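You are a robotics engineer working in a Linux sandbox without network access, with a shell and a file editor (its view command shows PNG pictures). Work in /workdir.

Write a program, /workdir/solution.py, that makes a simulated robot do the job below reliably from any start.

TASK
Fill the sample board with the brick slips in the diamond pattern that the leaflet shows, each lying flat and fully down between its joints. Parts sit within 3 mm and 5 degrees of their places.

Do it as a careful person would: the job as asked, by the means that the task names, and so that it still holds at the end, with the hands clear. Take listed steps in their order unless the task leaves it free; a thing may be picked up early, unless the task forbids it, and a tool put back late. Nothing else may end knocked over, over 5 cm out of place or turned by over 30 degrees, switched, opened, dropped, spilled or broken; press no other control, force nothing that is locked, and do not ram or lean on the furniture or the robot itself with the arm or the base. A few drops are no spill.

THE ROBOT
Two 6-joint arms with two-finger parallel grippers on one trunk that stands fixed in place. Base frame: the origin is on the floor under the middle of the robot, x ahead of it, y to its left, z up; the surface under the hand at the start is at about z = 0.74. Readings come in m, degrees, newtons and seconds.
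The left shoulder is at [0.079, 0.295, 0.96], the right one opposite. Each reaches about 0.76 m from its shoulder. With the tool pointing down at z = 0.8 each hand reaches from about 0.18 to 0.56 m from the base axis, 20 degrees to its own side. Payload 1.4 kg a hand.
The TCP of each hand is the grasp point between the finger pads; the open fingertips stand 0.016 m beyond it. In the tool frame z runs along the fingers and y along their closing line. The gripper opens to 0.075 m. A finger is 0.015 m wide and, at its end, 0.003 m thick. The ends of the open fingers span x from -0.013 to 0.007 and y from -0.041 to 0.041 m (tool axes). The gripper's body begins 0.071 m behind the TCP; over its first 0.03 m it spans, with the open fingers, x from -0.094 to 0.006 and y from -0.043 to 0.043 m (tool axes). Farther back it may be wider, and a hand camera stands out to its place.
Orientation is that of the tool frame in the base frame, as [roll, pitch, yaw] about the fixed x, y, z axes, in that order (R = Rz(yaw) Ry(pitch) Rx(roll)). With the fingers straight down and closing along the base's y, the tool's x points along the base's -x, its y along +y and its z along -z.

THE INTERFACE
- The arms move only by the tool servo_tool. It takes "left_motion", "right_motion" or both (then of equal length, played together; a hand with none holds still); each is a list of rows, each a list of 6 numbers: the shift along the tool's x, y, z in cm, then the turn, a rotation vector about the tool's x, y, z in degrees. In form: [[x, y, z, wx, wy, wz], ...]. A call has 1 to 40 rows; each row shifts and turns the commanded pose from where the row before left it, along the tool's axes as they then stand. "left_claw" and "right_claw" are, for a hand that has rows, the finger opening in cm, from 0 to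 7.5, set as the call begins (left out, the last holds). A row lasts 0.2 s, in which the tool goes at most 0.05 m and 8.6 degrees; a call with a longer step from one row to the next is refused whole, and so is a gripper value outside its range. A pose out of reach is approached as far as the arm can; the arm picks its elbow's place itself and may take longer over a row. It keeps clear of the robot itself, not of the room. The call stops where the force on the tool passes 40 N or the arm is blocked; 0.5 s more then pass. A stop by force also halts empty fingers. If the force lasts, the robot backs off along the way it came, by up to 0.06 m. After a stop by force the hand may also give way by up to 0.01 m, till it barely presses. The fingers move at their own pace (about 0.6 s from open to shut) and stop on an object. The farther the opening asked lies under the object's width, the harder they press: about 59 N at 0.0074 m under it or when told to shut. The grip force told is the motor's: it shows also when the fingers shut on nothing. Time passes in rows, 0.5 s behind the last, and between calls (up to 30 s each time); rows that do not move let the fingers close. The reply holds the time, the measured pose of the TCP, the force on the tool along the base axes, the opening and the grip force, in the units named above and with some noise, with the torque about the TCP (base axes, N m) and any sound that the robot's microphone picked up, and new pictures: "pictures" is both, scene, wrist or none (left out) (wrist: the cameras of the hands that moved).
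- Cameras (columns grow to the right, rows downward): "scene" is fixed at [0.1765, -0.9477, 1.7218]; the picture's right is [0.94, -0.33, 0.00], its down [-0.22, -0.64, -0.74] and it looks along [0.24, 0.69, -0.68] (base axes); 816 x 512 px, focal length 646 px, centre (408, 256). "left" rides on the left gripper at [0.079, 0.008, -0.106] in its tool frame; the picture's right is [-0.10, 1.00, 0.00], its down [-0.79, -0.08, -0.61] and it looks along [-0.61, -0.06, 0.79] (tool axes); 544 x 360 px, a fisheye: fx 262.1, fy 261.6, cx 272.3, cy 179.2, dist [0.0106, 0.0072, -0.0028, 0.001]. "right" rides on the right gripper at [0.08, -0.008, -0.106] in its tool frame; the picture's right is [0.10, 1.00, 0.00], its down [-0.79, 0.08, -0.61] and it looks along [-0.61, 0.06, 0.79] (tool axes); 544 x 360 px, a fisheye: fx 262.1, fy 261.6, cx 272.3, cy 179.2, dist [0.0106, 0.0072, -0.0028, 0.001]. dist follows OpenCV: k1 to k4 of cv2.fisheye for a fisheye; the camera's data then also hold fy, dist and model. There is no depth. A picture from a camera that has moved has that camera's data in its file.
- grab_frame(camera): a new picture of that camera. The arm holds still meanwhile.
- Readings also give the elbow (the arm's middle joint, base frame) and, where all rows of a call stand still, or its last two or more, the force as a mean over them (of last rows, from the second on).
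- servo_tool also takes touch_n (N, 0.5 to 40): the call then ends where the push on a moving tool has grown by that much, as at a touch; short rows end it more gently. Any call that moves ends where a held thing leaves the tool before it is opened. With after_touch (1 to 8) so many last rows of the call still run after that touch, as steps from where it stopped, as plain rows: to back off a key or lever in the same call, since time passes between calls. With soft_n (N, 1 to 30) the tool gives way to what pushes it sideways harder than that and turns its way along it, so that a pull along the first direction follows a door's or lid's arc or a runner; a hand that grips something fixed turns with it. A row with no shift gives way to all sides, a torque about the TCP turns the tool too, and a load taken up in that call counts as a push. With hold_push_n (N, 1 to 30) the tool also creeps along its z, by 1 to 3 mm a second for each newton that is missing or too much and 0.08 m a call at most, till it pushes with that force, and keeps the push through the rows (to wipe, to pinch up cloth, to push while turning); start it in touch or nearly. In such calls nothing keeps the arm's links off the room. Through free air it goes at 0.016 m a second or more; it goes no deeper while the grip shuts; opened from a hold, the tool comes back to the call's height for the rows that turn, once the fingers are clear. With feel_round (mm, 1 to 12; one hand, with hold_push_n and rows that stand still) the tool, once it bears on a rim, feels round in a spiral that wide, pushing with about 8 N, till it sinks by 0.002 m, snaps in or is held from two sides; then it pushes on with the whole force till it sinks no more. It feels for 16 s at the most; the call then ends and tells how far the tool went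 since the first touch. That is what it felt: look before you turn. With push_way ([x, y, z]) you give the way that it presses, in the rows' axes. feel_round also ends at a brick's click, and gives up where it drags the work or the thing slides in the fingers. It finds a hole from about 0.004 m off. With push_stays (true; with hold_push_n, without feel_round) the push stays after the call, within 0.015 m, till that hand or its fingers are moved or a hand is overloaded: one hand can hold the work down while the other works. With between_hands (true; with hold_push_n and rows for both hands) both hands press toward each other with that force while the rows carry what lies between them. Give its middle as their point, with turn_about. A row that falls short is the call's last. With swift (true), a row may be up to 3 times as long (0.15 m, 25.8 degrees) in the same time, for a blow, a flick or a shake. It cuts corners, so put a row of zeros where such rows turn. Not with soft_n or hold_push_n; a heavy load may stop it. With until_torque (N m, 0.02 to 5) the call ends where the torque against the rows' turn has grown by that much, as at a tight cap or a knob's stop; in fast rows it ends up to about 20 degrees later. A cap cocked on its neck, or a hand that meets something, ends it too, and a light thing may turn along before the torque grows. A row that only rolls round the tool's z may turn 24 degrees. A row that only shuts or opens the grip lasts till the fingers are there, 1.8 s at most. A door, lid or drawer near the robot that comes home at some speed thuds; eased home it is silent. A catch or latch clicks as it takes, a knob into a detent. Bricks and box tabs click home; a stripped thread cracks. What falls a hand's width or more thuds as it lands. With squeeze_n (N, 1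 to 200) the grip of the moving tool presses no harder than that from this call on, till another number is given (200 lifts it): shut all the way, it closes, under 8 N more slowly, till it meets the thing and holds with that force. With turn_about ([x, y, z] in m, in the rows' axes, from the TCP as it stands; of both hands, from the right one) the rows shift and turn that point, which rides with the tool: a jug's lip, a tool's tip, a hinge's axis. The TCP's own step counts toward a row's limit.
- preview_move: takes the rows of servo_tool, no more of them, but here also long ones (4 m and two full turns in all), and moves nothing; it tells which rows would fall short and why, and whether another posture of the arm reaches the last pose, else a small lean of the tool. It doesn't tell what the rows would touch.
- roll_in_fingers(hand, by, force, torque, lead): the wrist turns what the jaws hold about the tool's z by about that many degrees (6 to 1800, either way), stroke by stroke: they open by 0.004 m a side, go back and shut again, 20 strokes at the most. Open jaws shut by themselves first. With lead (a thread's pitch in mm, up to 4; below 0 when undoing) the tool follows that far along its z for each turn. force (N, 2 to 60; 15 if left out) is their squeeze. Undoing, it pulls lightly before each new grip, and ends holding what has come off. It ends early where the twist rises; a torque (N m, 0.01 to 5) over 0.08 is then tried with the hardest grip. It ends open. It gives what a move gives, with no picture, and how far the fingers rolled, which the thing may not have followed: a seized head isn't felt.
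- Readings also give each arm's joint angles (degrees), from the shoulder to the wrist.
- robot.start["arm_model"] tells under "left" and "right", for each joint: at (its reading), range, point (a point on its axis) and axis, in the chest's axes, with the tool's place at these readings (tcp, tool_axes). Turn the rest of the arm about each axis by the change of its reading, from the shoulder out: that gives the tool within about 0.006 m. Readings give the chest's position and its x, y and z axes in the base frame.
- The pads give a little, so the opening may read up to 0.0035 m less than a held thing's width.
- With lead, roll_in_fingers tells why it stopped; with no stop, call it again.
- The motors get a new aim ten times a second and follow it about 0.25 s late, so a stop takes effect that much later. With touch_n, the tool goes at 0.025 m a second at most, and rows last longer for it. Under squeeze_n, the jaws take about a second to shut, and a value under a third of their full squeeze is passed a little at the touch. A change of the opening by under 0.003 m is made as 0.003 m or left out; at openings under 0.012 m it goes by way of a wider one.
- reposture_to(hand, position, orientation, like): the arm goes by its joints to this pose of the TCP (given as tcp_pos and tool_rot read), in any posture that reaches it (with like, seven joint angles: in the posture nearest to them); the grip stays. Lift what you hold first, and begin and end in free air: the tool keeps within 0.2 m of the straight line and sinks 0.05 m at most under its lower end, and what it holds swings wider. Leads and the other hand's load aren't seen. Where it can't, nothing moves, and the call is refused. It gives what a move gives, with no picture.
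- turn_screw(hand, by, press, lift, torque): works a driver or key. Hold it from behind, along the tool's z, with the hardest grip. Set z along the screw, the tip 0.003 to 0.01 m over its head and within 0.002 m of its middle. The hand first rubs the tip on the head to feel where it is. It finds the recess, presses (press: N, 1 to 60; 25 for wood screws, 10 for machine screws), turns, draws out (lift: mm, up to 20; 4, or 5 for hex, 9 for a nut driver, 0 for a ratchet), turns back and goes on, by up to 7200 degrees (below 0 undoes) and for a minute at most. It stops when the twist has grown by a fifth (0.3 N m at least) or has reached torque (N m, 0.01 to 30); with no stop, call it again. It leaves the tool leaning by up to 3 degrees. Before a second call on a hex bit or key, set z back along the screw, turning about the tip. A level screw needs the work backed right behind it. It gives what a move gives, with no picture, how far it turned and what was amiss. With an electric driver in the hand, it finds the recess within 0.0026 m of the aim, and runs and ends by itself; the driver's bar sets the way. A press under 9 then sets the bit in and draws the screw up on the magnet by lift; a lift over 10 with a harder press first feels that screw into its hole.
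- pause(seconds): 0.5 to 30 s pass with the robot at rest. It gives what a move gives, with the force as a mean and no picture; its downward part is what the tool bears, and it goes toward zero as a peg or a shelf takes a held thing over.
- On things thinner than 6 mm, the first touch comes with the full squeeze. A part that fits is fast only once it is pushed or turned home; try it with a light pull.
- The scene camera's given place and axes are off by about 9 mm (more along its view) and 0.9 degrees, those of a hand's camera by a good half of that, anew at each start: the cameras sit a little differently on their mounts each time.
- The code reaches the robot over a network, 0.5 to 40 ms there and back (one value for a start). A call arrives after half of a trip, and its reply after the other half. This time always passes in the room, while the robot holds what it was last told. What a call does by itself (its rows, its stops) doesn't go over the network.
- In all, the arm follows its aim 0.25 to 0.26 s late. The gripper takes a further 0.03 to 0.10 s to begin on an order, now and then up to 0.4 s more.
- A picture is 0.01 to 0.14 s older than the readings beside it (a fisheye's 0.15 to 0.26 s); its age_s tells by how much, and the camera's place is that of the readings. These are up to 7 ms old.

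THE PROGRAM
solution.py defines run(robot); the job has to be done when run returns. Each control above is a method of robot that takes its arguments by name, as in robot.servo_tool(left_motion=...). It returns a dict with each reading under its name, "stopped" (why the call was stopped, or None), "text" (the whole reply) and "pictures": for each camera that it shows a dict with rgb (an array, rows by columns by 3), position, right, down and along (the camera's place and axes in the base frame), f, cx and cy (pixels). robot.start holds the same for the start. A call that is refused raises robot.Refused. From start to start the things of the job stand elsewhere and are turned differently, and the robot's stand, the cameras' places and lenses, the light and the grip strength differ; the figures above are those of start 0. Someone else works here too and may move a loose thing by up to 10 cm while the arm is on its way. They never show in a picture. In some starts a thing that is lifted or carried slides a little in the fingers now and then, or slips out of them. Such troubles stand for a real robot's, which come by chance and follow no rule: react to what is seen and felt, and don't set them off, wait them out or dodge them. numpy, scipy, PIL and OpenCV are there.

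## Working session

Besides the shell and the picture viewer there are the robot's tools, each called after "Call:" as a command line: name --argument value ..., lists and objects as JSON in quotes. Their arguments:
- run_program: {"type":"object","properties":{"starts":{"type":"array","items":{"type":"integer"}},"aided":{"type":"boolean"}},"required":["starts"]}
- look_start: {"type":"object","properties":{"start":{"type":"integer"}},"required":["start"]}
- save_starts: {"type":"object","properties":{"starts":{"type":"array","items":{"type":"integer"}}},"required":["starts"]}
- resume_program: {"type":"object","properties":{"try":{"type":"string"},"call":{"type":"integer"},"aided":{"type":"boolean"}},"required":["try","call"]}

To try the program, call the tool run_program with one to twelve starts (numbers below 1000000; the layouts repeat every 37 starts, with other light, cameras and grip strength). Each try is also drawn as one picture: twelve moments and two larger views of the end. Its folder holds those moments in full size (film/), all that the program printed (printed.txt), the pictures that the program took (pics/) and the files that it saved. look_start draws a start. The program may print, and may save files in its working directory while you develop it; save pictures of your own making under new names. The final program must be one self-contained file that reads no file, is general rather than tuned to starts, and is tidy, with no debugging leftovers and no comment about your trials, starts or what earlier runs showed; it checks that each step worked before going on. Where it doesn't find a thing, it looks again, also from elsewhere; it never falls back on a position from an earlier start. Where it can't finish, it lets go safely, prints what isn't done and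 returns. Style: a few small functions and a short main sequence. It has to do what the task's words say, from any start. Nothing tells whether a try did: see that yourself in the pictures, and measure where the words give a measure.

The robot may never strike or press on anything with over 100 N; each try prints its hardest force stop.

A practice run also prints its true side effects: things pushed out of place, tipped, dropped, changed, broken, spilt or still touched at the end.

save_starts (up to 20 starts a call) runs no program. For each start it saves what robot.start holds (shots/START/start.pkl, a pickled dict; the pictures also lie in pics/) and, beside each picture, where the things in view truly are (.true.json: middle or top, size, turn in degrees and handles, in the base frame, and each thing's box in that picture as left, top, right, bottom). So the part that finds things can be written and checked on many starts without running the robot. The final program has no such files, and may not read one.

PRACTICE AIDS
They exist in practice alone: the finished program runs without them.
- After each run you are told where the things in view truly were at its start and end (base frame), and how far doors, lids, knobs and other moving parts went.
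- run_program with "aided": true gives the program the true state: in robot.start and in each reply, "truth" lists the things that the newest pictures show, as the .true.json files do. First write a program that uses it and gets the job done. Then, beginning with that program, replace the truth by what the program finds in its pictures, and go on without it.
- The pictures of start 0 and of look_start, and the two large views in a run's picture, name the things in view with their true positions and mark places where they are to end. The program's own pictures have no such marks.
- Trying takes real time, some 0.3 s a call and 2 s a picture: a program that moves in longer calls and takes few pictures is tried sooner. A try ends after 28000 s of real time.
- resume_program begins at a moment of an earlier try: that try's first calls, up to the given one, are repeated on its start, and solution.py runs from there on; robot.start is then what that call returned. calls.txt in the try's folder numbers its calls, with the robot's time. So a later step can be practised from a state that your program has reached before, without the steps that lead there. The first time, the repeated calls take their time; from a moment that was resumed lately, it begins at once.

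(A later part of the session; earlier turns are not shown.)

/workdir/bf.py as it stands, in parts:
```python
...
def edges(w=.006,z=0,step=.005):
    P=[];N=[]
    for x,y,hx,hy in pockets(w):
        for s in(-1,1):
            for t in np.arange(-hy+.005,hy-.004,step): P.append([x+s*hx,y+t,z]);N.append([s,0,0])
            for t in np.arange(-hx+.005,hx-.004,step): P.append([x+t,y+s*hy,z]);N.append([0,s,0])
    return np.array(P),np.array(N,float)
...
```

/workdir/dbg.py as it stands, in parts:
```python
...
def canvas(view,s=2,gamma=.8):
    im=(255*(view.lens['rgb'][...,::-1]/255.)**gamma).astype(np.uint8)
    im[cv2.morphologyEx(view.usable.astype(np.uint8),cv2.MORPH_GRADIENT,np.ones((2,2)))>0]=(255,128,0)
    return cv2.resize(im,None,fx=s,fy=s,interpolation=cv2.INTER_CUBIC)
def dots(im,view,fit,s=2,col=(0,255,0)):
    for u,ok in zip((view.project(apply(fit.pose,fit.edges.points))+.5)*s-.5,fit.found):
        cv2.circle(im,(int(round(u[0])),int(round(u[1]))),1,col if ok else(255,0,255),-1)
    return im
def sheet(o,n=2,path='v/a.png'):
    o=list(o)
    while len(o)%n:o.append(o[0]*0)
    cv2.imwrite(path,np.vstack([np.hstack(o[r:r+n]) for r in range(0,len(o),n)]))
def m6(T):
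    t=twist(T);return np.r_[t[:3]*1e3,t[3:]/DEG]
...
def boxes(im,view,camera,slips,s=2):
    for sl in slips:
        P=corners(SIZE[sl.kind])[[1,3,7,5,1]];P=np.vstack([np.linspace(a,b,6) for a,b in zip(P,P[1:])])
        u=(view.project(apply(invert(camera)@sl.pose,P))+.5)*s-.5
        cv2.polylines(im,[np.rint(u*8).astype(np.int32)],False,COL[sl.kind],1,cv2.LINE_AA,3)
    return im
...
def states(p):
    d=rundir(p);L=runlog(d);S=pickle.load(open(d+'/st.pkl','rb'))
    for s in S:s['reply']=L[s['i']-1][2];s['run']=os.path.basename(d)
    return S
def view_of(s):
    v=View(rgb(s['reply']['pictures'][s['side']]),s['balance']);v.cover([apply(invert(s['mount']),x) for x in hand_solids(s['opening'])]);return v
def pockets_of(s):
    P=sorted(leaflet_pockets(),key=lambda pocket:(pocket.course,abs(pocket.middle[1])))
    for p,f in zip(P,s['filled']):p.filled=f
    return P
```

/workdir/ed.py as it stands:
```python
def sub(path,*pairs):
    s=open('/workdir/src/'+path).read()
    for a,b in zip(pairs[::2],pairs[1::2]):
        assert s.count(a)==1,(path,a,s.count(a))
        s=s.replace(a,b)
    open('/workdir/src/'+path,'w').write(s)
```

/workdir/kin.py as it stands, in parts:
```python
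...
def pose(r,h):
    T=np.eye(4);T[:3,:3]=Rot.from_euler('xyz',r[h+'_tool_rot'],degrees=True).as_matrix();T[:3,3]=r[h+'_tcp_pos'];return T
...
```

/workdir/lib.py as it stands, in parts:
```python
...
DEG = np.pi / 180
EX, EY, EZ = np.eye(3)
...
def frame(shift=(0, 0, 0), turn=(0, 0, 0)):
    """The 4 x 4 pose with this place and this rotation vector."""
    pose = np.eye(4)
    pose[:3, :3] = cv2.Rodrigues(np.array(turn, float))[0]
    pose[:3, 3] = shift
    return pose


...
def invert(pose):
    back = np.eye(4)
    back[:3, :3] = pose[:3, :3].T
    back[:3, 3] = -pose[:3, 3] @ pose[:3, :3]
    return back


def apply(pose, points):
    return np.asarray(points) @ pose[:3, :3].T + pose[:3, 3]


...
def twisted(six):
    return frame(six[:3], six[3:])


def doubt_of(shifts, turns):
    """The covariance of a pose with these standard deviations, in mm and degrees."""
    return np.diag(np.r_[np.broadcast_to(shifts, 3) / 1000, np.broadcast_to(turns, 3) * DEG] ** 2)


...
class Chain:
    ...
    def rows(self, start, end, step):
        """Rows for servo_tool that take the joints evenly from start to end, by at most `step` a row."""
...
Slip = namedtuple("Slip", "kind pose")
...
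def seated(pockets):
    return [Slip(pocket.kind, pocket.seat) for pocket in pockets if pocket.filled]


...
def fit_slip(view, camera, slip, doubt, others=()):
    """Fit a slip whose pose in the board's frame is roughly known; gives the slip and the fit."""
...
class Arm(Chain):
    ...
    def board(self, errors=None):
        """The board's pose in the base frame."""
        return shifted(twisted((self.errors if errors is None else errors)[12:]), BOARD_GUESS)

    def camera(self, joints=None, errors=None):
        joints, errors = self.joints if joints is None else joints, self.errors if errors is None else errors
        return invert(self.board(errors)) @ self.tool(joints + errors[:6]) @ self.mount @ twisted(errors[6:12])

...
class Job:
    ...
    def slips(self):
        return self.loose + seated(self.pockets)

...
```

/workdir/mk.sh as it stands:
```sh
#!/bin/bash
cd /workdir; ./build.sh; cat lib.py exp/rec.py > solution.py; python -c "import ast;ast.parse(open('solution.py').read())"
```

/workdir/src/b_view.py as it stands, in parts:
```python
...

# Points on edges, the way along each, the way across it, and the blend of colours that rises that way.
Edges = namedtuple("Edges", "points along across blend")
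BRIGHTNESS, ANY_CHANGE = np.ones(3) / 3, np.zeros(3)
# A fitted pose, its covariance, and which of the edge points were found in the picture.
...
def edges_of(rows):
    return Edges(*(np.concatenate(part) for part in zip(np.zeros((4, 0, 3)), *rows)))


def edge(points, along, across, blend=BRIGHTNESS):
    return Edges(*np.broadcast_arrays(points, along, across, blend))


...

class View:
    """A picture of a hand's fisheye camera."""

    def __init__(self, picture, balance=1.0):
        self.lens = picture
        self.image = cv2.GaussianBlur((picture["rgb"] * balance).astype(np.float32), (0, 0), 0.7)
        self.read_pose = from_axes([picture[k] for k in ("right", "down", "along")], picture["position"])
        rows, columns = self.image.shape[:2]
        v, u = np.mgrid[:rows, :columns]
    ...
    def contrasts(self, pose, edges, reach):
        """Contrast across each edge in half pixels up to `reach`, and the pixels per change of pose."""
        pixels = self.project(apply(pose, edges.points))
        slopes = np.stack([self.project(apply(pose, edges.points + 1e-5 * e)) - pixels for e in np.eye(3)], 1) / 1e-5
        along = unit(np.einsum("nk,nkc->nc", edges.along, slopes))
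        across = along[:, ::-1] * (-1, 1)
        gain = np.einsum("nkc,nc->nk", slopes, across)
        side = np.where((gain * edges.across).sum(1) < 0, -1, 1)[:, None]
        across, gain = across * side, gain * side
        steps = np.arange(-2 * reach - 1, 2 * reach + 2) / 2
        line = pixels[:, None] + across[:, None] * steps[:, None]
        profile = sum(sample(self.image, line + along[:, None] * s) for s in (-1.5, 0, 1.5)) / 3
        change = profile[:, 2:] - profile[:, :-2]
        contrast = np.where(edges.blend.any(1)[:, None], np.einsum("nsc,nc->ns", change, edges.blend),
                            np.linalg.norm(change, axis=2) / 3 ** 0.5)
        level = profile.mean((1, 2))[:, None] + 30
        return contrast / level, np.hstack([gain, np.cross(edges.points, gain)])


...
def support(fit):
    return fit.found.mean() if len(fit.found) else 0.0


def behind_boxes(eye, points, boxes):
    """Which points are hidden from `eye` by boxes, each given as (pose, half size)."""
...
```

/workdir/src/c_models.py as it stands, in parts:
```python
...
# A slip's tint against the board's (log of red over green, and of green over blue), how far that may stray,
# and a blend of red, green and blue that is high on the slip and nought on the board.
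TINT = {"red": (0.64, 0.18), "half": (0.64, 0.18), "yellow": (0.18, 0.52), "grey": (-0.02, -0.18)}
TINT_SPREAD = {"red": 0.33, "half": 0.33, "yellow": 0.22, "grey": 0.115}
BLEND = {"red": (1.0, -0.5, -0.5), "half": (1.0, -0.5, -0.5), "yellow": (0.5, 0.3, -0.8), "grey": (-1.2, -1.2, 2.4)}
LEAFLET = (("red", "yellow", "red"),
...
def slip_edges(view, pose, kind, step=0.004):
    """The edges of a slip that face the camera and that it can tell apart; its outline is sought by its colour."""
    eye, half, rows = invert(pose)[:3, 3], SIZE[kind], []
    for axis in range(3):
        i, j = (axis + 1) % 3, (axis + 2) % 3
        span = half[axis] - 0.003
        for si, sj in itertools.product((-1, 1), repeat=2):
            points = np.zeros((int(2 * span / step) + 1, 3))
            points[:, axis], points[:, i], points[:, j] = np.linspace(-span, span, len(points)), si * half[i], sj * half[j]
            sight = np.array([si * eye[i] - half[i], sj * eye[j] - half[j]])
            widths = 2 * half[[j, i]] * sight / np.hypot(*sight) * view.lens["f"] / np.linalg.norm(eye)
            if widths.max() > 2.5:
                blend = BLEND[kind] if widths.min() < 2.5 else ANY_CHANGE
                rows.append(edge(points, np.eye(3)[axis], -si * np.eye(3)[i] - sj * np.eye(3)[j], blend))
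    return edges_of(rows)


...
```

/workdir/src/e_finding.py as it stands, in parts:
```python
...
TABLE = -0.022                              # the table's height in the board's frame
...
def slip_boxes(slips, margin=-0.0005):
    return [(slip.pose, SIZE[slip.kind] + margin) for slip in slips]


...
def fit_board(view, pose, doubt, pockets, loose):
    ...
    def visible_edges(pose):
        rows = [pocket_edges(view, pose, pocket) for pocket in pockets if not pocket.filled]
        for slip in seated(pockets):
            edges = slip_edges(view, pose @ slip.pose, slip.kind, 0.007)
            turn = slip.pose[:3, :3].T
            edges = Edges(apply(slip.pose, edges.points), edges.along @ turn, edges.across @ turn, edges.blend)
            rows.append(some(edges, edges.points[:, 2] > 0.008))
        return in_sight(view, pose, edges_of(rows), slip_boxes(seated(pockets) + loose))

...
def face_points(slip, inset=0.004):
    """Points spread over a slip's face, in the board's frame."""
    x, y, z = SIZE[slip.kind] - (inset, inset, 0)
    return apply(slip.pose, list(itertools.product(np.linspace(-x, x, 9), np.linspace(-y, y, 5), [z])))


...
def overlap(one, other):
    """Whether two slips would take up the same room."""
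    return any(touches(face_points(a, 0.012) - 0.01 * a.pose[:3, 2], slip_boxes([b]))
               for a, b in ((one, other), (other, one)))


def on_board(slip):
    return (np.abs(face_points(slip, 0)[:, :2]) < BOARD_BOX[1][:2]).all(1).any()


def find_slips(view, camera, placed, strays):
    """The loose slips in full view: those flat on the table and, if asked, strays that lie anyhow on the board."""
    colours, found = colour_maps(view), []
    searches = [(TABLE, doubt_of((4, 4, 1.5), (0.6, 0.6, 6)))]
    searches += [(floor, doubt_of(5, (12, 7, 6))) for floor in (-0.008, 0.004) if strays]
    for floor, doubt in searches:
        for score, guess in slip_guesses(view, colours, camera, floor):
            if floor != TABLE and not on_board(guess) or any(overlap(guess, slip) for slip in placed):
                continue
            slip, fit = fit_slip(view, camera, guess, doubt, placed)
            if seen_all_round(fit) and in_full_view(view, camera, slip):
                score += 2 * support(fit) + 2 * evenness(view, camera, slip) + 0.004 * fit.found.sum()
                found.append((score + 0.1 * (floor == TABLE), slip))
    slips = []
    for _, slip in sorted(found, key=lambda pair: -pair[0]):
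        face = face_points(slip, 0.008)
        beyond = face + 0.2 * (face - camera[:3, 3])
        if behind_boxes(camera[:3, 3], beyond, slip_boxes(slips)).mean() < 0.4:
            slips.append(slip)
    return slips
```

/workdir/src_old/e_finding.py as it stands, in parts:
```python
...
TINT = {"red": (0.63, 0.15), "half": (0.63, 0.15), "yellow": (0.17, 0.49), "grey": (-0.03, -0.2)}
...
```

View /workdir/v/a.png

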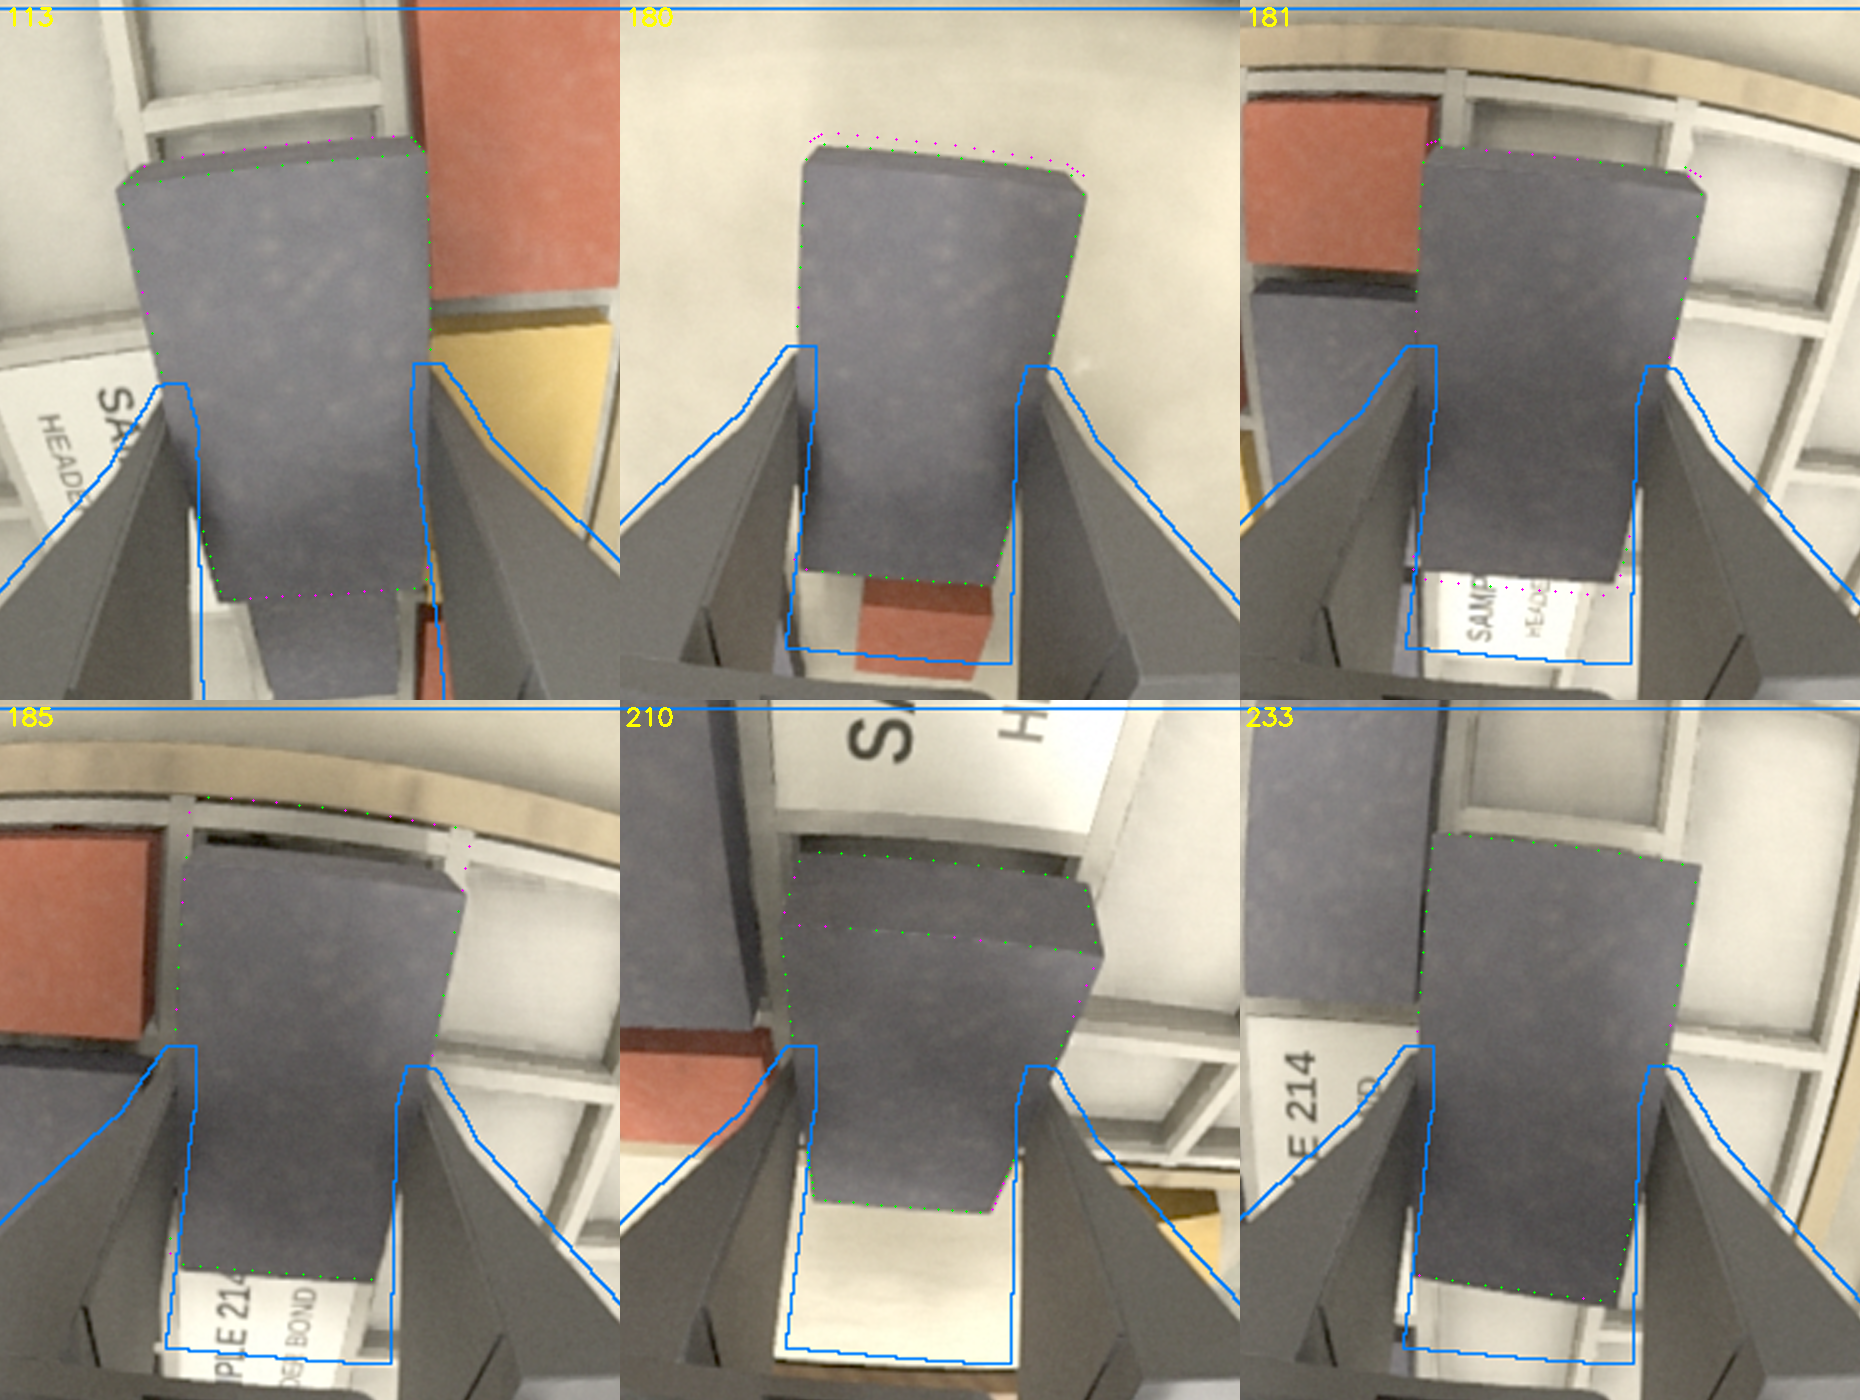

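```bash
cd /workdir && python - <<'E'
from ed import sub
sub('c_models.py','''    for axis in range(3):
        i, j = (axis + 1) % 3, (axis + 2) % 3
        span = half[axis] - 0.003''','''    for axis, i, j in ((0, 1, 2), (1, 0, 2), (2, 0, 1)):
        span = half[axis] - 0.003''',
'''            if widths.max() > 2.5:
                blend = BLEND[kind] if widths.min() < 2.5 else ANY_CHANGE
                rows.append(edge(points, np.eye(3)[axis], -si * np.eye(3)[i] - sj * np.eye(3)[j], blend))''',
'''            if widths.min() < 2.5 < widths.max():
                rows.append(edge(points, np.eye(3)[axis], -si * np.eye(3)[i] - sj * np.eye(3)[j], BLEND[kind]))
            elif widths.min() > 2.5 and axis < 2:
                rows.append(edge(points, np.eye(3)[axis], -si * np.eye(3)[i]))''',
'''its outline is sought by its colour."""''','''its outline is sought by its colour,
    and its face is brighter than its sides."""''')
sub('b_view.py','BRIGHTNESS, ANY_CHANGE = np.ones(3) / 3, np.zeros(3)','BRIGHTNESS = np.ones(3) / 3',
'''        change = profile[:, 2:] - profile[:, :-2]
        contrast = np.where(edges.blend.any(1)[:, None], np.einsum("nsc,nc->ns", change, edges.blend),
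                            np.linalg.norm(change, axis=2) / 3 ** 0.5)''','''        contrast = np.einsum("nsc,nc->ns", profile[:, 2:] - profile[:, :-2], edges.blend)''')
E
./mk.sh; cat > ev.py <<'E'
from dbg import *
import sys
S=[s for p in sys.argv[1:] for s in states(p)]
V={id(s):view_of(s) for s in S if s['who'] in('check','regard')}
rng=np.random.default_rng(0)
def evalu():
    R={}
    for s in S:
        if s['who']=='check':
            P=pockets_of(s);p=P[s['pocket']];p.filled=False;v=V[id(s)]
            for _ in range(2):
                sl,f=fit_slip(v,s['cam'],Slip(p.kind,p.seat@twisted(rng.normal(size=6)*([.001]*3+[.02]*3))),doubt_of(3,(6,4,2)),seated(P));R.setdefault(('check',p.kind=='grey'),[]).append(np.r_[m6(invert(p.seat)@sl.pose),support(f)])
    groups=[]
    for s in S:
        if s['who']=='regard':
            if not groups or groups[-1][-1]['i']!=prev:groups.append([])
            groups[-1].append(s)
        prev=s['i']
    for g in groups:
        h=Slip(*g[0]['held']);turn=np.kron(np.eye(2),h.pose[:3,:3]);X=[]
        for s in g:
            v=V[id(s)];cam=s['cam']
            sl,f=fit_slip(v,cam,Slip(h.kind,cam@invert(s['mount'])@h.pose),turn.T@doubt_of((6,.5,4),(.6,8,.5))@turn);X.append(np.r_[m6(invert(h.pose)@s['mount']@f.pose),support(f)])
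        X=np.array(X);X[:,:6]-=np.median(X[:,:6],0);R.setdefault(('held',h.kind=='grey'),[]).extend(X)
    for k in sorted(R):
        X=np.array(R[k]);print(k,len(X),'mean',X.mean(0),'sd',X.std(0),'max',abs(X[:,:6]).max(0),X[:,6].min().round(2))
np.set_printoptions(precision=1,linewidth=220)
if __name__=='__main__':
  for dk in(0,.15,.3,.5,1):
    print('dark',dk)
    BLEND['grey']=np.array((-1.2,-1.2,2.4))-dk/3;BLEND['red']=BLEND['half']=np.array((1,-.5,-.5))-dk/3*.5;BLEND['yellow']=np.array((.5,.3,-.8))-dk/3*.3
    evalu()
E
python ev.py '010*'
```

```text
dark 0
('check', False) 20 mean [ 0.3 -0.3 -0.7  0.  -0.5 -0.1  1. ] sd [0.5 0.3 0.8 0.4 0.3 0.3 0. ] max [1.3 0.9 2.5 0.7 1.2 0.8] 0.95
('check', True) 14 mean [-0.  -0.5 -1.5 -2.2 -0.  -0.2  0.9] sd [0.5 0.8 1.6 4.9 1.5 0.3 0. ] max [ 0.9  2.3  2.8 12.4  3.1  0.7] 0.88
('held', False) 30 mean [ 0.2  0.   0.   0.   0.4 -0.   0.9] sd [1.  0.  0.8 0.  2.7 0.  0.1] max [ 5.3  0.2  3.9  0.1 14.5  0.1] 0.62
('held', True) 20 mean [-0.3  0.   0.6 -0.   0.7 -0.   0.8] sd [2.9 0.3 1.8 0.1 2.5 0.2 0.1] max [11.9  0.6  7.   0.2  9.2  0.3] 0.59
dark 0.15
('check', False) 20 mean [ 0.3 -0.3 -0.2  0.2 -0.7 -0.1  1. ] sd [0.6 0.3 0.8 0.4 0.7 0.3 0. ] max [1.8 0.8 2.1 0.8 1.8 0.9] 0.94
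('check', True) 14 mean [-0.1 -0.3 -1.1 -1.4 -0.1 -0.2  1. ] sd [0.4 0.6 1.  3.2 0.9 0.3 0. ] max [ 0.6  2.2  2.2 12.4  1.9  0.7] 0.81
('held', False) 30 mean [ 0.1  0.  -0.  -0.   0.4 -0.   0.9] sd [1.  0.1 0.9 0.  2.7 0.  0.1] max [ 5.4  0.4  3.9  0.1 14.4  0.1] 0.62
('held', True) 20 mean [-0.3 -0.  -0.1  0.  -0.1 -0.   0.8] sd [2.7 0.2 0.5 0.1 0.8 0.1 0.1] max [10.8  0.6  1.1  0.2  2.4  0.3] 0.53
dark 0.3
('check', False) 20 mean [ 0.4 -0.3  0.5  0.1 -0.9 -0.1  1. ] sd [0.9 0.3 0.9 0.5 1.3 0.3 0. ] max [2.  1.  2.1 0.9 3.1 1. ] 0.92
('check', True) 14 mean [-0.6 -0.1 -0.3  0.3 -0.3 -0.2  1. ] sd [0.7 0.3 0.5 1.3 1.  0.3 0. ] max [1.6 0.6 1.1 3.1 2.2 0.6] 0.88
('held', False) 30 mean [ 0.2 -0.   0.1  0.   0.3 -0.   0.9] sd [1.  0.1 0.8 0.  2.7 0.  0.1] max [ 5.3  0.2  3.8  0.1 14.1  0.1] 0.62
('held', True) 20 mean [ 0.3 -0.   0.2  0.   0.  -0.   0.8] sd [1.  0.1 0.5 0.1 0.7 0.1 0.1] max [3.4 0.3 1.7 0.2 1.6 0.2] 0.74
dark 0.5
('check', False) 20 mean [ 0.4 -0.3  1.4  0.1 -1.6 -0.1  0.9] sd [1.1 0.3 0.9 0.6 2.1 0.4 0. ] max [2.3 1.  3.7 1.2 4.9 1. ] 0.88
('check', True) 14 mean [-0.7 -0.3  2.7  0.5  0.4 -0.1  0.9] sd [1.8 0.5 1.  0.7 2.2 0.4 0.1] max [2.5 1.  4.1 1.6 3.7 0.8] 0.77
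('held', False) 30 mean [ 0.1 -0.   0.  -0.   0.5 -0.   0.9] sd [0.5 0.1 0.5 0.1 3.9 0.1 0.1] max [ 2.8  0.4  1.3  0.1 21.   0.2] 0.62
('held', True) 20 mean [ 0.3  0.   0.2  0.  -0.   0.   0.8] sd [1.1 0.1 0.6 0.1 0.6 0.1 0.1] max [3.6 0.4 2.4 0.2 1.5 0.2] 0.64
dark 1
('check', False) 20 mean [ 0.3 -0.5  2.8  0.2 -1.5 -0.1  0.9] sd [1.6 0.3 1.1 0.8 2.9 0.5 0. ] max [2.9 1.  4.9 1.7 6.1 1.2] 0.78
('check', True) 14 mean [-1.4 -0.4  4.1  0.4  0.5 -0.1  0.9] sd [2.1 0.7 1.4 0.8 2.3 0.3 0.1] max [4.2 1.1 5.8 1.9 4.1 0.6] 0.79
('held', False) 30 mean [0.2 0.  0.3 0.  0.3 0.  0.9] sd [1.5 0.1 1.6 0.1 2.1 0.1 0.1] max [7.9 0.4 6.9 0.2 9.1 0.2] 0.65
('held', True) 20 mean [ 0.7  0.   0.2 -0.  -0.1  0.   0.8] sd [1.5 0.2 0.8 0.1 0.9 0.1 0.1] max [3.9 0.6 2.5 0.1 3.  0.4] 0.66
```

```bash
cd /workdir && python - <<'E'
from ed import sub
sub('c_models.py','''# and a blend of red, green and blue that is high on the slip and nought on the board.''','''# and a blend of red, green and blue that is higher on the slip than on the board.''',
'''{"red": (1.0, -0.5, -0.5), "half": (1.0, -0.5, -0.5), "yellow": (0.5, 0.3, -0.8), "grey": (-1.2, -1.2, 2.4)}''',
'''{"red": (1, -0.54, -0.54), "half": (1, -0.54, -0.54), "yellow": (0.48, 0.28, -0.8), "grey": (-1.3, -1.3, 2.3)}''')
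E
./mk.sh; cat > t.py <<'E'
from dbg import *
S=states('010*');o=[];groups=[]
for s in S:
    if s['who']=='regard':
        if not groups or groups[-1][-1]['i']!=prev:groups.append([])
        groups[-1].append(s)
    prev=s['i']
for g in groups:
    h=Slip(*g[0]['held']);turn=np.kron(np.eye(2),h.pose[:3,:3]);X=[];F=[]
    for s in g:
        v=view_of(s);cam=s['cam']
        sl,f=fit_slip(v,cam,Slip(h.kind,cam@invert(s['mount'])@h.pose),turn.T@doubt_of((6,.5,4),(.6,8,.5))@turn);X.append(np.r_[m6(invert(h.pose)@s['mount']@f.pose),support(f)]);F.append((v,f))
    X=np.array(X);D=X-np.median(X,0)
    for s,x,d,(v,f) in zip(g,X,D,F):
        if abs(d[:6]).max()>1.5 or x[6]<.75:
            print(s['i'],h.kind,x,d[:6]);im=dots(canvas(v,2,.6),v,f,2)[:560,320:780].copy();cv2.putText(im,str(s['i']),(5,25),0,.8,(0,255,255),2);o.append(im)
sheet(o[:8],4)
E
python t.py
```

```text
95 grey [ 3.24  0.19  0.06 -0.    2.4   0.12  0.74] [3.37 0.   1.72 0.   1.13 0.  ]
140 half [-1.79  0.33 -4.4   0.05  1.13  0.1   0.89] [-1.91  0.37 -2.51 -0.01  2.69  0.09]
141 half [ 0.12 -0.07 -1.89  0.07 -2.21  0.01  0.62] [ 0.   -0.02  0.    0.   -0.65  0.  ]
181 grey [-1.53 -0.13 -1.31  0.08 -0.21 -0.11  0.75] [ 0.    0.   -0.47  0.02 -1.62  0.  ]
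185 grey [ 1.73 -0.18  0.18  0.06  3.05 -0.08  0.74] [ 3.25 -0.05  1.02 -0.    1.64  0.03]
281 half [-0.84  0.01 -0.02  0.02 -2.42  0.    0.75] [ 0.    0.05  0.   -0.   -3.81  0.  ]
285 half [ 4.55 -0.05  3.93  0.02 15.41 -0.01  0.75] [ 5.39 -0.02  3.96  0.   14.03 -0.01]
```

View /workdir/v/a.png

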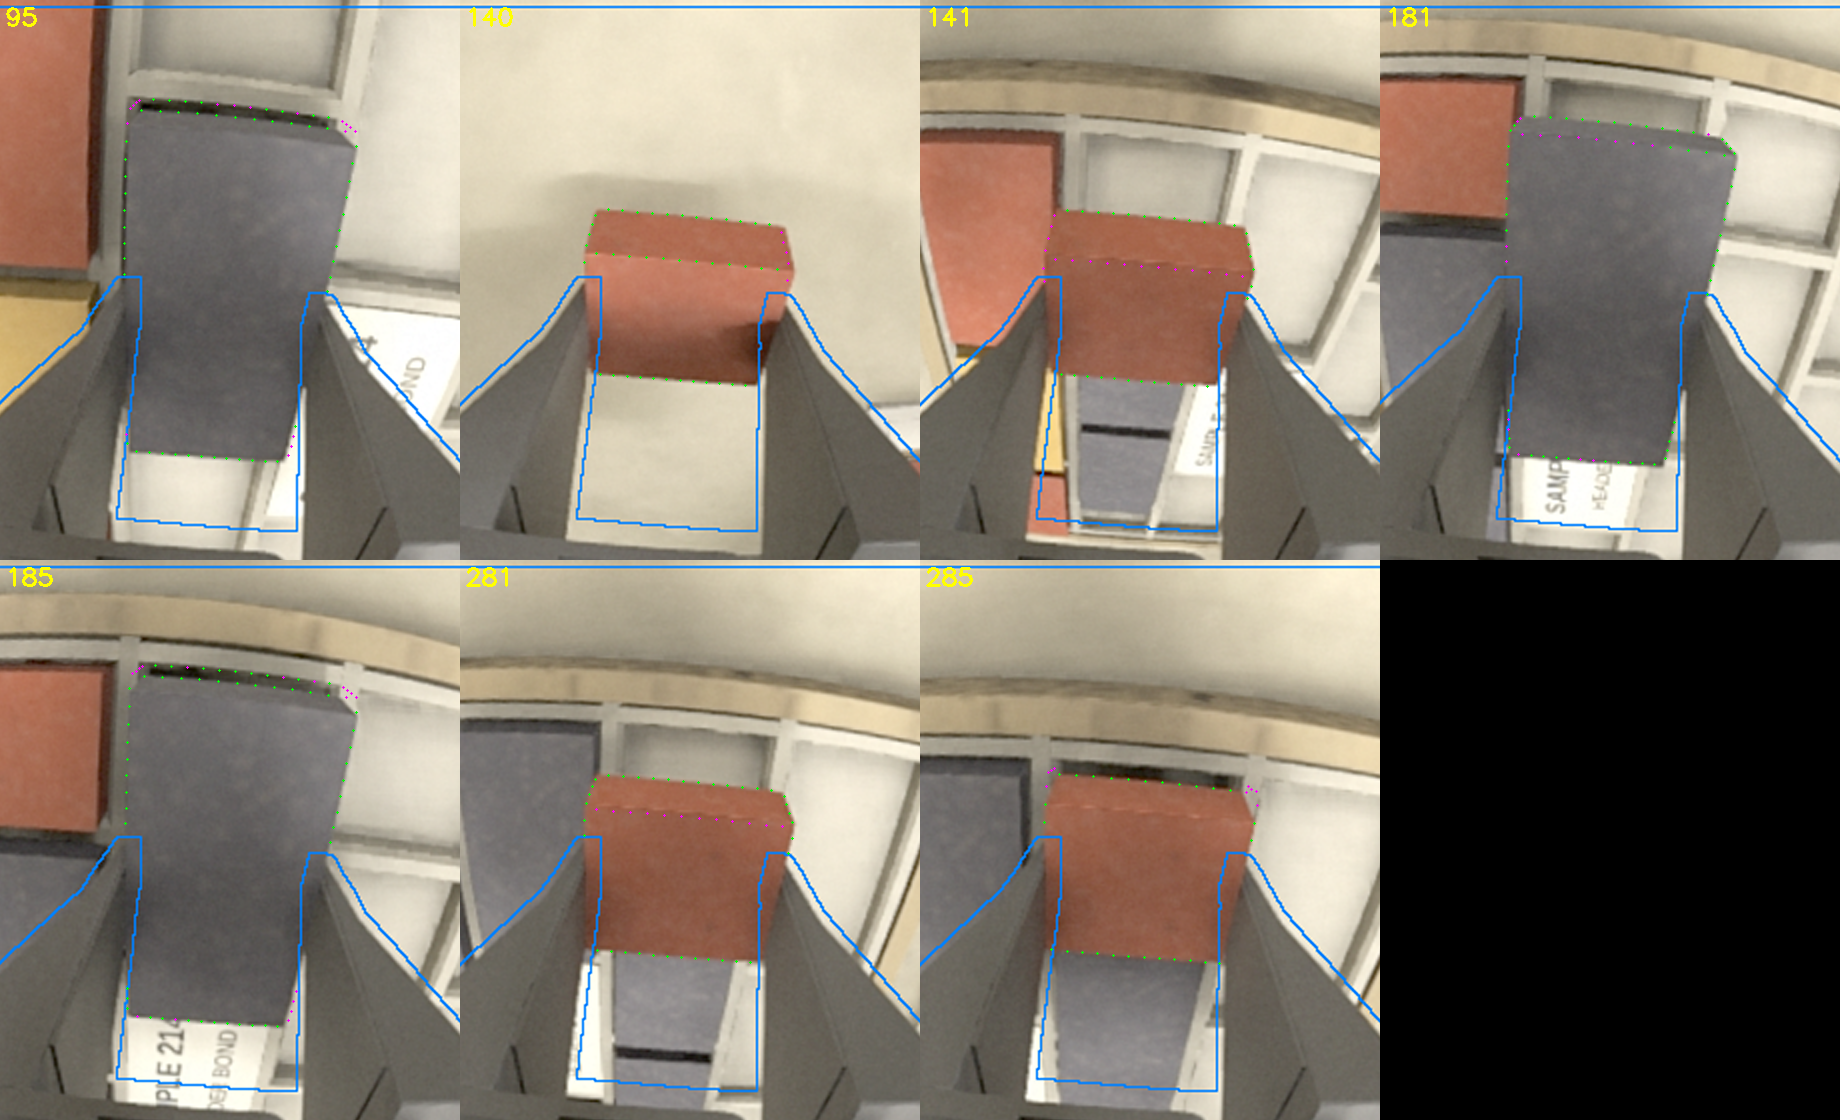

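```bash
cd /workdir && python - <<'E'
from ed import sub
sub('c_models.py','''# and a blend of red, green and blue that is higher on the slip than on the board.''','''# and a blend of red, green and blue that is high on the slip and nought on the board.''',
'''BLEND = {"red": (1, -0.54, -0.54), "half": (1, -0.54, -0.54), "yellow": (0.48, 0.28, -0.8), "grey": (-1.3, -1.3, 2.3)}''',
'''HUE = {"red": (1, -0.5, -0.5), "half": (1, -0.5, -0.5), "yellow": (0.5, 0.3, -0.8), "grey": (-1.2, -1.2, 2.4)}''',
'''            if widths.min() < 2.5 < widths.max():
                rows.append(edge(points, np.eye(3)[axis], -si * np.eye(3)[i] - sj * np.eye(3)[j], BLEND[kind]))
            elif widths.min() > 2.5 and axis < 2:
                rows.append(edge(points, np.eye(3)[axis], -si * np.eye(3)[i]))''',
'''            if widths.max() > 2.5:
                inward = -si * np.eye(3)[i] - sj * np.eye(3)[j]
                rows.append(edge(points, np.eye(3)[axis], inward, HUE[kind], widths.min() > 2.5))''',
'''; its outline is sought by its colour,
    and its face is brighter than its sides."""''','''."""''')
sub('b_view.py','''# Points on edges, the way along each, the way across it, and the blend of colours that rises that way.
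Edges = namedtuple("Edges", "points along across blend")
BRIGHTNESS = np.ones(3) / 3''','''# Points on edges, the way along each, and the way across it: to its brighter side or, where it has a hue,
# to the side that shows this hue. A crease shows it on both sides.
Edges = namedtuple("Edges", "points along across hue crease")''',
'np.zeros((4, 0, 3))','np.zeros((5, 0, 3))',
'''def edge(points, along, across, blend=BRIGHTNESS):
    return Edges(*np.broadcast_arrays(points, along, across, blend))''','''def edge(points, along, across, hue=0, crease=False):
    return Edges(*np.broadcast_arrays(points, along, across, hue, crease))''',
'''        steps = np.arange(-2 * reach - 1, 2 * reach + 2) / 2''','''        steps = np.arange(-2 * reach - 4, 2 * reach + 5) / 2''',
'''        contrast = np.einsum("nsc,nc->ns", profile[:, 2:] - profile[:, :-2], edges.blend)
        level = profile.mean((1, 2))[:, None] + 30
''','''        grey, hue = profile.mean(2), np.einsum("nsc,nc->ns", profile, edges.hue)
        brighter, more_hue = grey[:, 5:-3] - grey[:, 3:-5], hue[:, 5:-3] - hue[:, 3:-5]
        hued = np.clip(hue / (grey + 10) / PAR[1] - PAR[2], 0, 1)
        step = np.where(edges.crease[:, :1], np.abs(brighter) * hued[:, :-8], more_hue + PAR[0] * np.abs(brighter))
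        contrast = np.where(edges.hue.any(1)[:, None], step * hued[:, 8:], brighter)
        level = grey.mean(1)[:, None] + 30
''','class View:','PAR=[.3,.15,.3]\nclass View:')
sub('e_finding.py','''            edges = Edges(apply(slip.pose, edges.points), edges.along @ turn, edges.across @ turn, edges.blend)''',
'''            edges = Edges(apply(slip.pose, edges.points), edges.along @ turn, edges.across @ turn, *edges[3:])''')
E
./mk.sh; python - <<'E'
s=open('ev.py').read()
s=s[:s.index("if __name__")]+'''if __name__=='__main__':
  for par in([.1,.15,.3],[.3,.15,.3],[.5,.15,.3],[.3,.1,0],[.3,.15,.6],[.6,.15,.6]):
    print(par);PAR[:]=par
    evalu()
'''
open('ev.py','w').write(s)
E
python ev.py '010*'
```

```text
[0.1, 0.15, 0.3]
('check', False) 20 mean [ 0.2 -0.2 -0.8  0.1 -0.4 -0.1  1. ] sd [0.4 0.3 0.7 0.5 0.3 0.3 0. ] max [0.9 0.8 2.4 0.9 1.2 0.8] 0.95
('check', True) 14 mean [-0.1 -0.2 -2.3 -0.7  0.2 -0.1  1. ] sd [0.4 0.3 0.5 1.2 0.7 0.2 0. ] max [1.  0.6 2.9 3.1 1.2 0.4] 0.92
('held', False) 30 mean [-0.  -0.  -0.1  0.   0.1 -0.   0.9] sd [0.3 0.1 0.4 0.  0.3 0.  0.1] max [1.  0.4 1.  0.1 1.1 0.1] 0.84
('held', True) 20 mean [ 0.   0.  -0.  -0.   0.1  0.   0.8] sd [0.3 0.1 0.6 0.1 0.7 0.1 0.1] max [0.7 0.4 1.5 0.2 2.2 0.3] 0.61
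[0.3, 0.15, 0.3]
('check', False) 20 mean [ 0.1 -0.1 -0.5  0.3 -0.4 -0.1  0.9] sd [0.6 0.3 1.2 0.7 0.9 0.3 0. ] max [1.7 0.6 3.3 1.8 2.7 0.7] 0.81
('check', True) 14 mean [-0.2 -0.1 -1.7 -0.6  0.1 -0.1  1. ] sd [0.4 0.3 0.4 0.7 0.4 0.3 0. ] max [0.9 0.5 2.5 1.8 0.8 0.5] 0.95
('held', False) 30 mean [ 0.  -0.  -0.   0.   0.1 -0.   1. ] sd [0.2 0.1 0.3 0.  0.3 0.  0.1] max [1.  0.4 1.  0.1 1.1 0.1] 0.85
('held', True) 20 mean [-0.  -0.   0.1 -0.   0.1 -0.   0.8] sd [0.2 0.1 0.3 0.1 0.5 0.1 0.1] max [0.7 0.2 0.8 0.3 1.5 0.2] 0.77
[0.5, 0.15, 0.3]
('check', False) 20 mean [ 0.2 -0.   0.4 -0.  -1.2 -0.1  0.9] sd [0.8 0.2 1.6 0.6 2.  0.4 0. ] max [2.  0.3 3.6 1.  5.5 0.8] 0.85
('check', True) 14 mean [-0.2  0.  -1.1 -0.5  0.2 -0.2  1. ] sd [0.3 0.3 0.5 0.7 0.8 0.3 0. ] max [0.5 0.5 1.5 1.8 1.4 0.7] 0.93
('held', False) 30 mean [ 0.  -0.  -0.   0.   0.1 -0.   1. ] sd [0.2 0.1 0.3 0.1 0.3 0.  0. ] max [0.9 0.4 1.  0.2 1.  0.1] 0.85
('held', True) 20 mean [-0.  -0.   0.1 -0.   0.  -0.   0.9] sd [0.2 0.1 0.3 0.1 0.4 0.1 0.1] max [0.8 0.1 0.6 0.3 1.1 0.2] 0.79
[0.3, 0.1, 0]
('check', False) 20 mean [ 0.1 -0.1 -0.4  0.2 -0.4 -0.1  0.9] sd [0.7 0.3 1.3 0.7 1.  0.3 0. ] max [1.9 0.8 3.3 1.9 2.9 0.8] 0.83
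('check', True) 14 mean [-0.2 -0.  -1.5 -0.3  0.1 -0.2  1. ] sd [0.3 0.3 0.3 0.8 0.6 0.3 0. ] max [0.8 0.5 2.3 2.5 1.2 0.5] 0.93
('held', False) 30 mean [ 0.1  0.   0.1  0.   1.1 -0.   0.9] sd [0.5 0.1 0.5 0.  4.3 0.  0.1] max [ 2.   0.4  2.   0.1 22.1  0.1] 0.84
('held', True) 20 mean [-0.  -0.   0.  -0.   0.1 -0.   0.9] sd [0.2 0.1 0.2 0.1 0.3 0.1 0.1] max [0.9 0.2 0.7 0.2 1.  0.3] 0.82
[0.3, 0.15, 0.6]
('check', False) 20 mean [ 0.1 -0.1 -0.3  0.2 -0.5 -0.1  0.9] sd [0.7 0.2 1.3 0.7 1.1 0.3 0. ] max [1.8 0.7 3.3 1.8 2.8 0.9] 0.83
('check', True) 14 mean [-0.1 -0.1 -2.  -0.3  0.1 -0.1  1. ] sd [0.4 0.3 0.6 0.9 0.4 0.3 0. ] max [0.9 0.5 3.  1.9 0.8 0.5] 0.95
('held', False) 30 mean [-0.  -0.  -0.1  0.   0.  -0.   1. ] sd [0.2 0.1 0.3 0.  0.3 0.  0.1] max [1.  0.4 0.8 0.1 1.  0.1] 0.81
('held', True) 20 mean [ 0.  -0.   0.1 -0.   0.1 -0.   0.8] sd [0.3 0.1 0.4 0.1 0.5 0.1 0.1] max [0.6 0.3 0.8 0.3 1.5 0.3] 0.68
[0.6, 0.15, 0.6]
('check', False) 20 mean [ 0.2 -0.   0.6 -0.  -1.1 -0.   0.9] sd [0.9 0.2 1.7 0.7 2.2 0.4 0. ] max [2.  0.3 3.6 1.8 6.1 0.9] 0.88
('check', True) 14 mean [-0.1 -0.  -1.6 -0.4 -0.1 -0.1  1. ] sd [0.3 0.3 0.9 1.  0.7 0.3 0. ] max [0.6 0.5 3.2 2.2 1.4 0.4] 0.93
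('held', False) 30 mean [ 0.  -0.  -0.   0.   0.1 -0.   1. ] sd [0.2 0.1 0.3 0.  0.3 0.  0. ] max [0.8 0.3 0.9 0.2 1.  0.1] 0.86
('held', True) 20 mean [-0.  -0.   0.  -0.  -0.1  0.   0.9] sd [0.3 0.1 0.3 0.1 0.4 0.1 0.1] max [0.9 0.3 0.7 0.3 1.1 0.3] 0.74
```

```bash
cd /workdir && python - <<'E'
from ed import sub
sub('b_view.py','PAR=[.3,.15,.3]\n','','/ PAR[1] - PAR[2], 0, 1)','/ 0.13 - 0.2, 0, 1)',
'''        step = np.where(edges.crease[:, :1], np.abs(brighter) * hued[:, :-8], more_hue + PAR[0] * np.abs(brighter))
''','''        outline = more_hue + 0.13 * np.linalg.norm(edges.hue, axis=1, keepdims=True) * np.abs(brighter)
        step = np.where(edges.crease[:, :1], np.abs(brighter) * hued[:, :-8], outline)
''')
sub('e_finding.py','''            if floor != TABLE and not on_board(guess) or any(overlap(guess, slip) for slip in placed):
                continue''','''            if floor != TABLE and not on_board(guess):
                continue''',
'''    slips = []
    for _, slip in sorted(found, key=lambda pair: -pair[0]):
        face = face_points(slip, 0.008)
        beyond = face + 0.2 * (face - camera[:3, 3])
        if behind_boxes(camera[:3, 3], beyond, slip_boxes(slips)).mean() < 0.4:
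            slips.append(slip)''','''    slips = []
    for _, slip in sorted(found, key=lambda pair: -pair[0]):
        face = face_points(slip, 0.008)
        beyond = face + 0.2 * (face - camera[:3, 3])
        rivals = slips + [other for other in placed if TINT[other.kind] == TINT[slip.kind]]
        if behind_boxes(camera[:3, 3], beyond, slip_boxes(rivals)).mean() < 0.6:
            slips.append(slip)''')
E
./mk.sh; python - <<'E'
s=open('ev.py').read()
open('ev.py','w').write(s[:s.index("if __name__")]+'evalu()\n')
E
python ev.py '010*'; cat >> dbg.py <<'E'
KIND={'red brick slip':'red','yellow brick slip':'yellow','grey brick slip':'grey','red half slip':'half'}
def truth(s):
    "true slips in view, in the board frame as the arm had it"
    return [Slip(KIND[t['name']],invert(s['board'])@frame(t['centre'],EZ*t['yaw']*DEG)) for t in s['reply'].get('truth',[]) if t['name'] in KIND]
E
cat > t.py <<'E'
from dbg import *
S=states('010*');print(S[3]['reply']['truth'][0] if isinstance(S[3]['reply']['truth'],list) else str(S[3]['reply']['truth'])[:600])
o=[]
for s in S:
    if s['who']=='scan' and s['i'] in(7,8,13,14,126,127):
        v=view_of(s);P=pockets_of(s);F=find_slips(v,s['cam'],seated(P),s['i']>100)
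        im=boxes(canvas(v,1.2),v,s['cam'],F,1.2);cv2.putText(im,str(s['i']),(5,25),0,.8,(0,255,255),2);o.append(im)
sheet(o,3)
E
python t.py
```

```text
('check', False) 20 mean [ 0.2 -0.2 -0.6  0.1 -0.5 -0.1  1. ] sd [0.5 0.3 0.7 0.7 0.5 0.2 0. ] max [1.3 0.8 2.2 1.1 1.9 0.6] 0.87
('check', True) 14 mean [-0.2  0.  -1.1 -0.5  0.1 -0.2  1. ] sd [0.3 0.3 0.3 0.6 0.6 0.3 0. ] max [0.7 0.5 1.6 2.  1.1 0.6] 0.94
('held', False) 30 mean [ 0.  -0.  -0.1  0.   0.7 -0.   0.9] sd [0.4 0.1 0.2 0.  3.7 0.  0.1] max [ 1.6  0.4  0.8  0.1 20.8  0.1] 0.81
('held', True) 20 mean [-0.  -0.   0.  -0.  -0.  -0.   0.9] sd [0.2 0.1 0.3 0.1 0.4 0.1 0. ] max [0.7 0.2 0.6 0.3 0.9 0.2] 0.81
{'name': 'red brick slip', 'centre': [0.556, -0.21, 0.75], 'size': [0.1, 0.05, 0.02], 'yaw': -97.0, 'tilt': 0, 'foot_top_z': [0.74, 0.76]}
```

View /workdir/v/a.png

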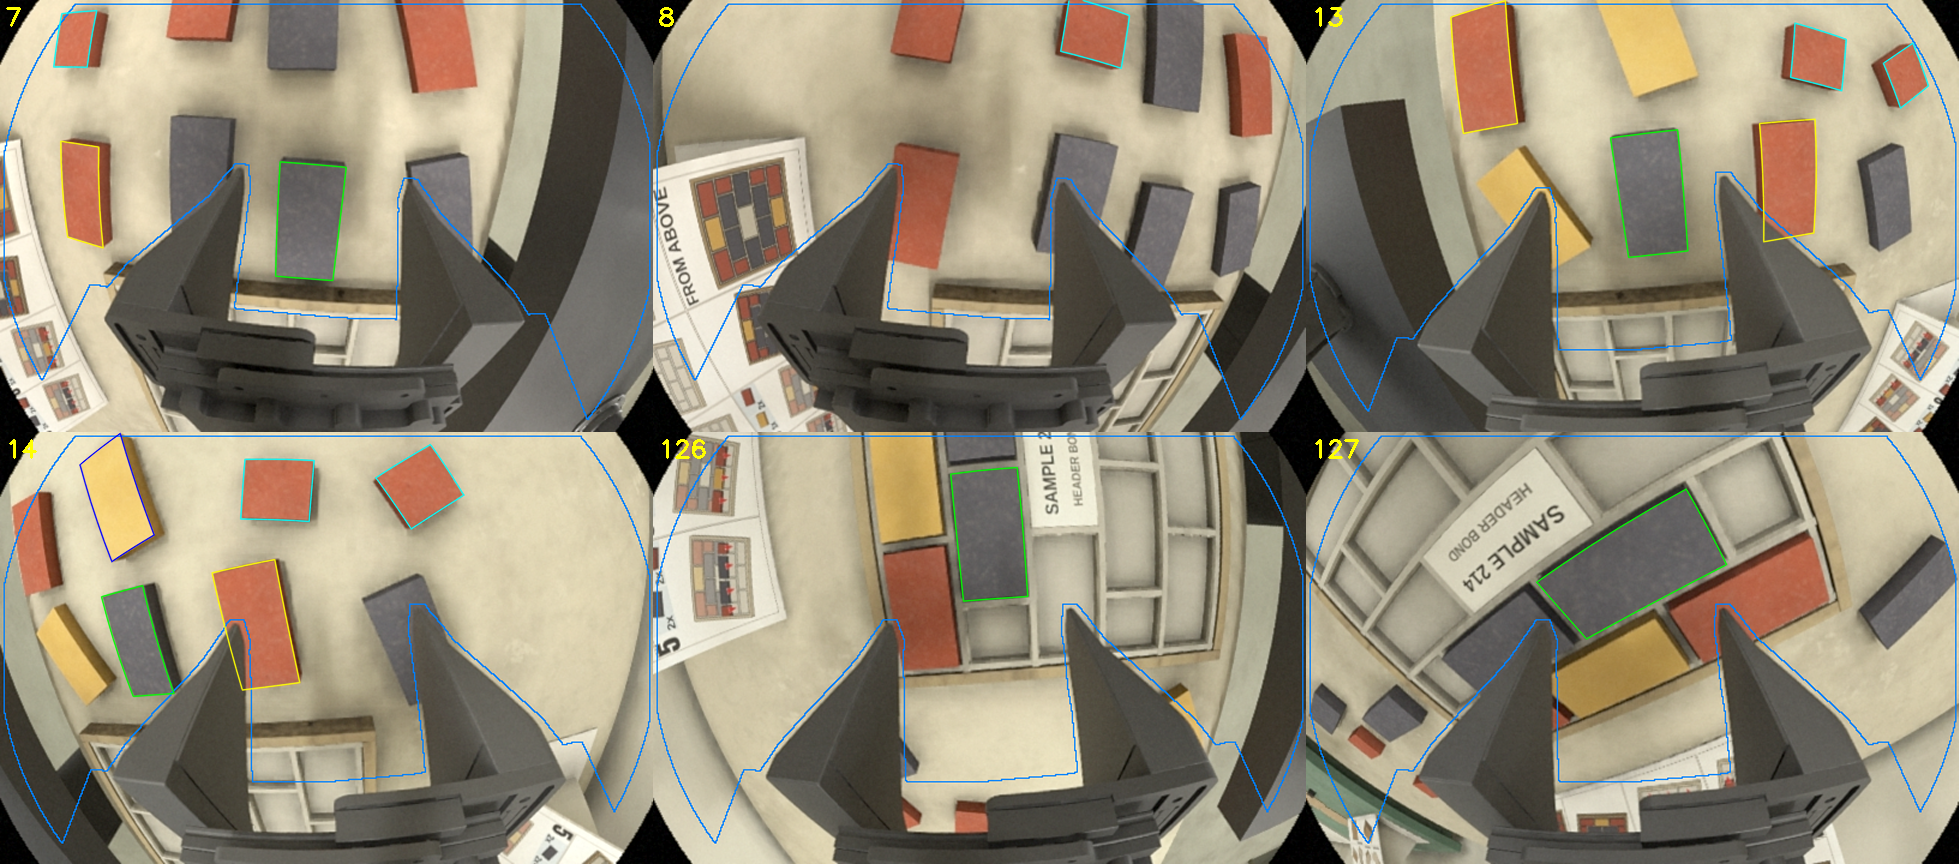

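```bash
cd /workdir && grep "  go\|DOWN\|width" runs/010_start3/trace.txt | sed 's/  */ /g' | sed -n '1,75p' | cut -c1-90 | paste - - | column -t -s$'\t'
```

```text
bash: column: command not found
```

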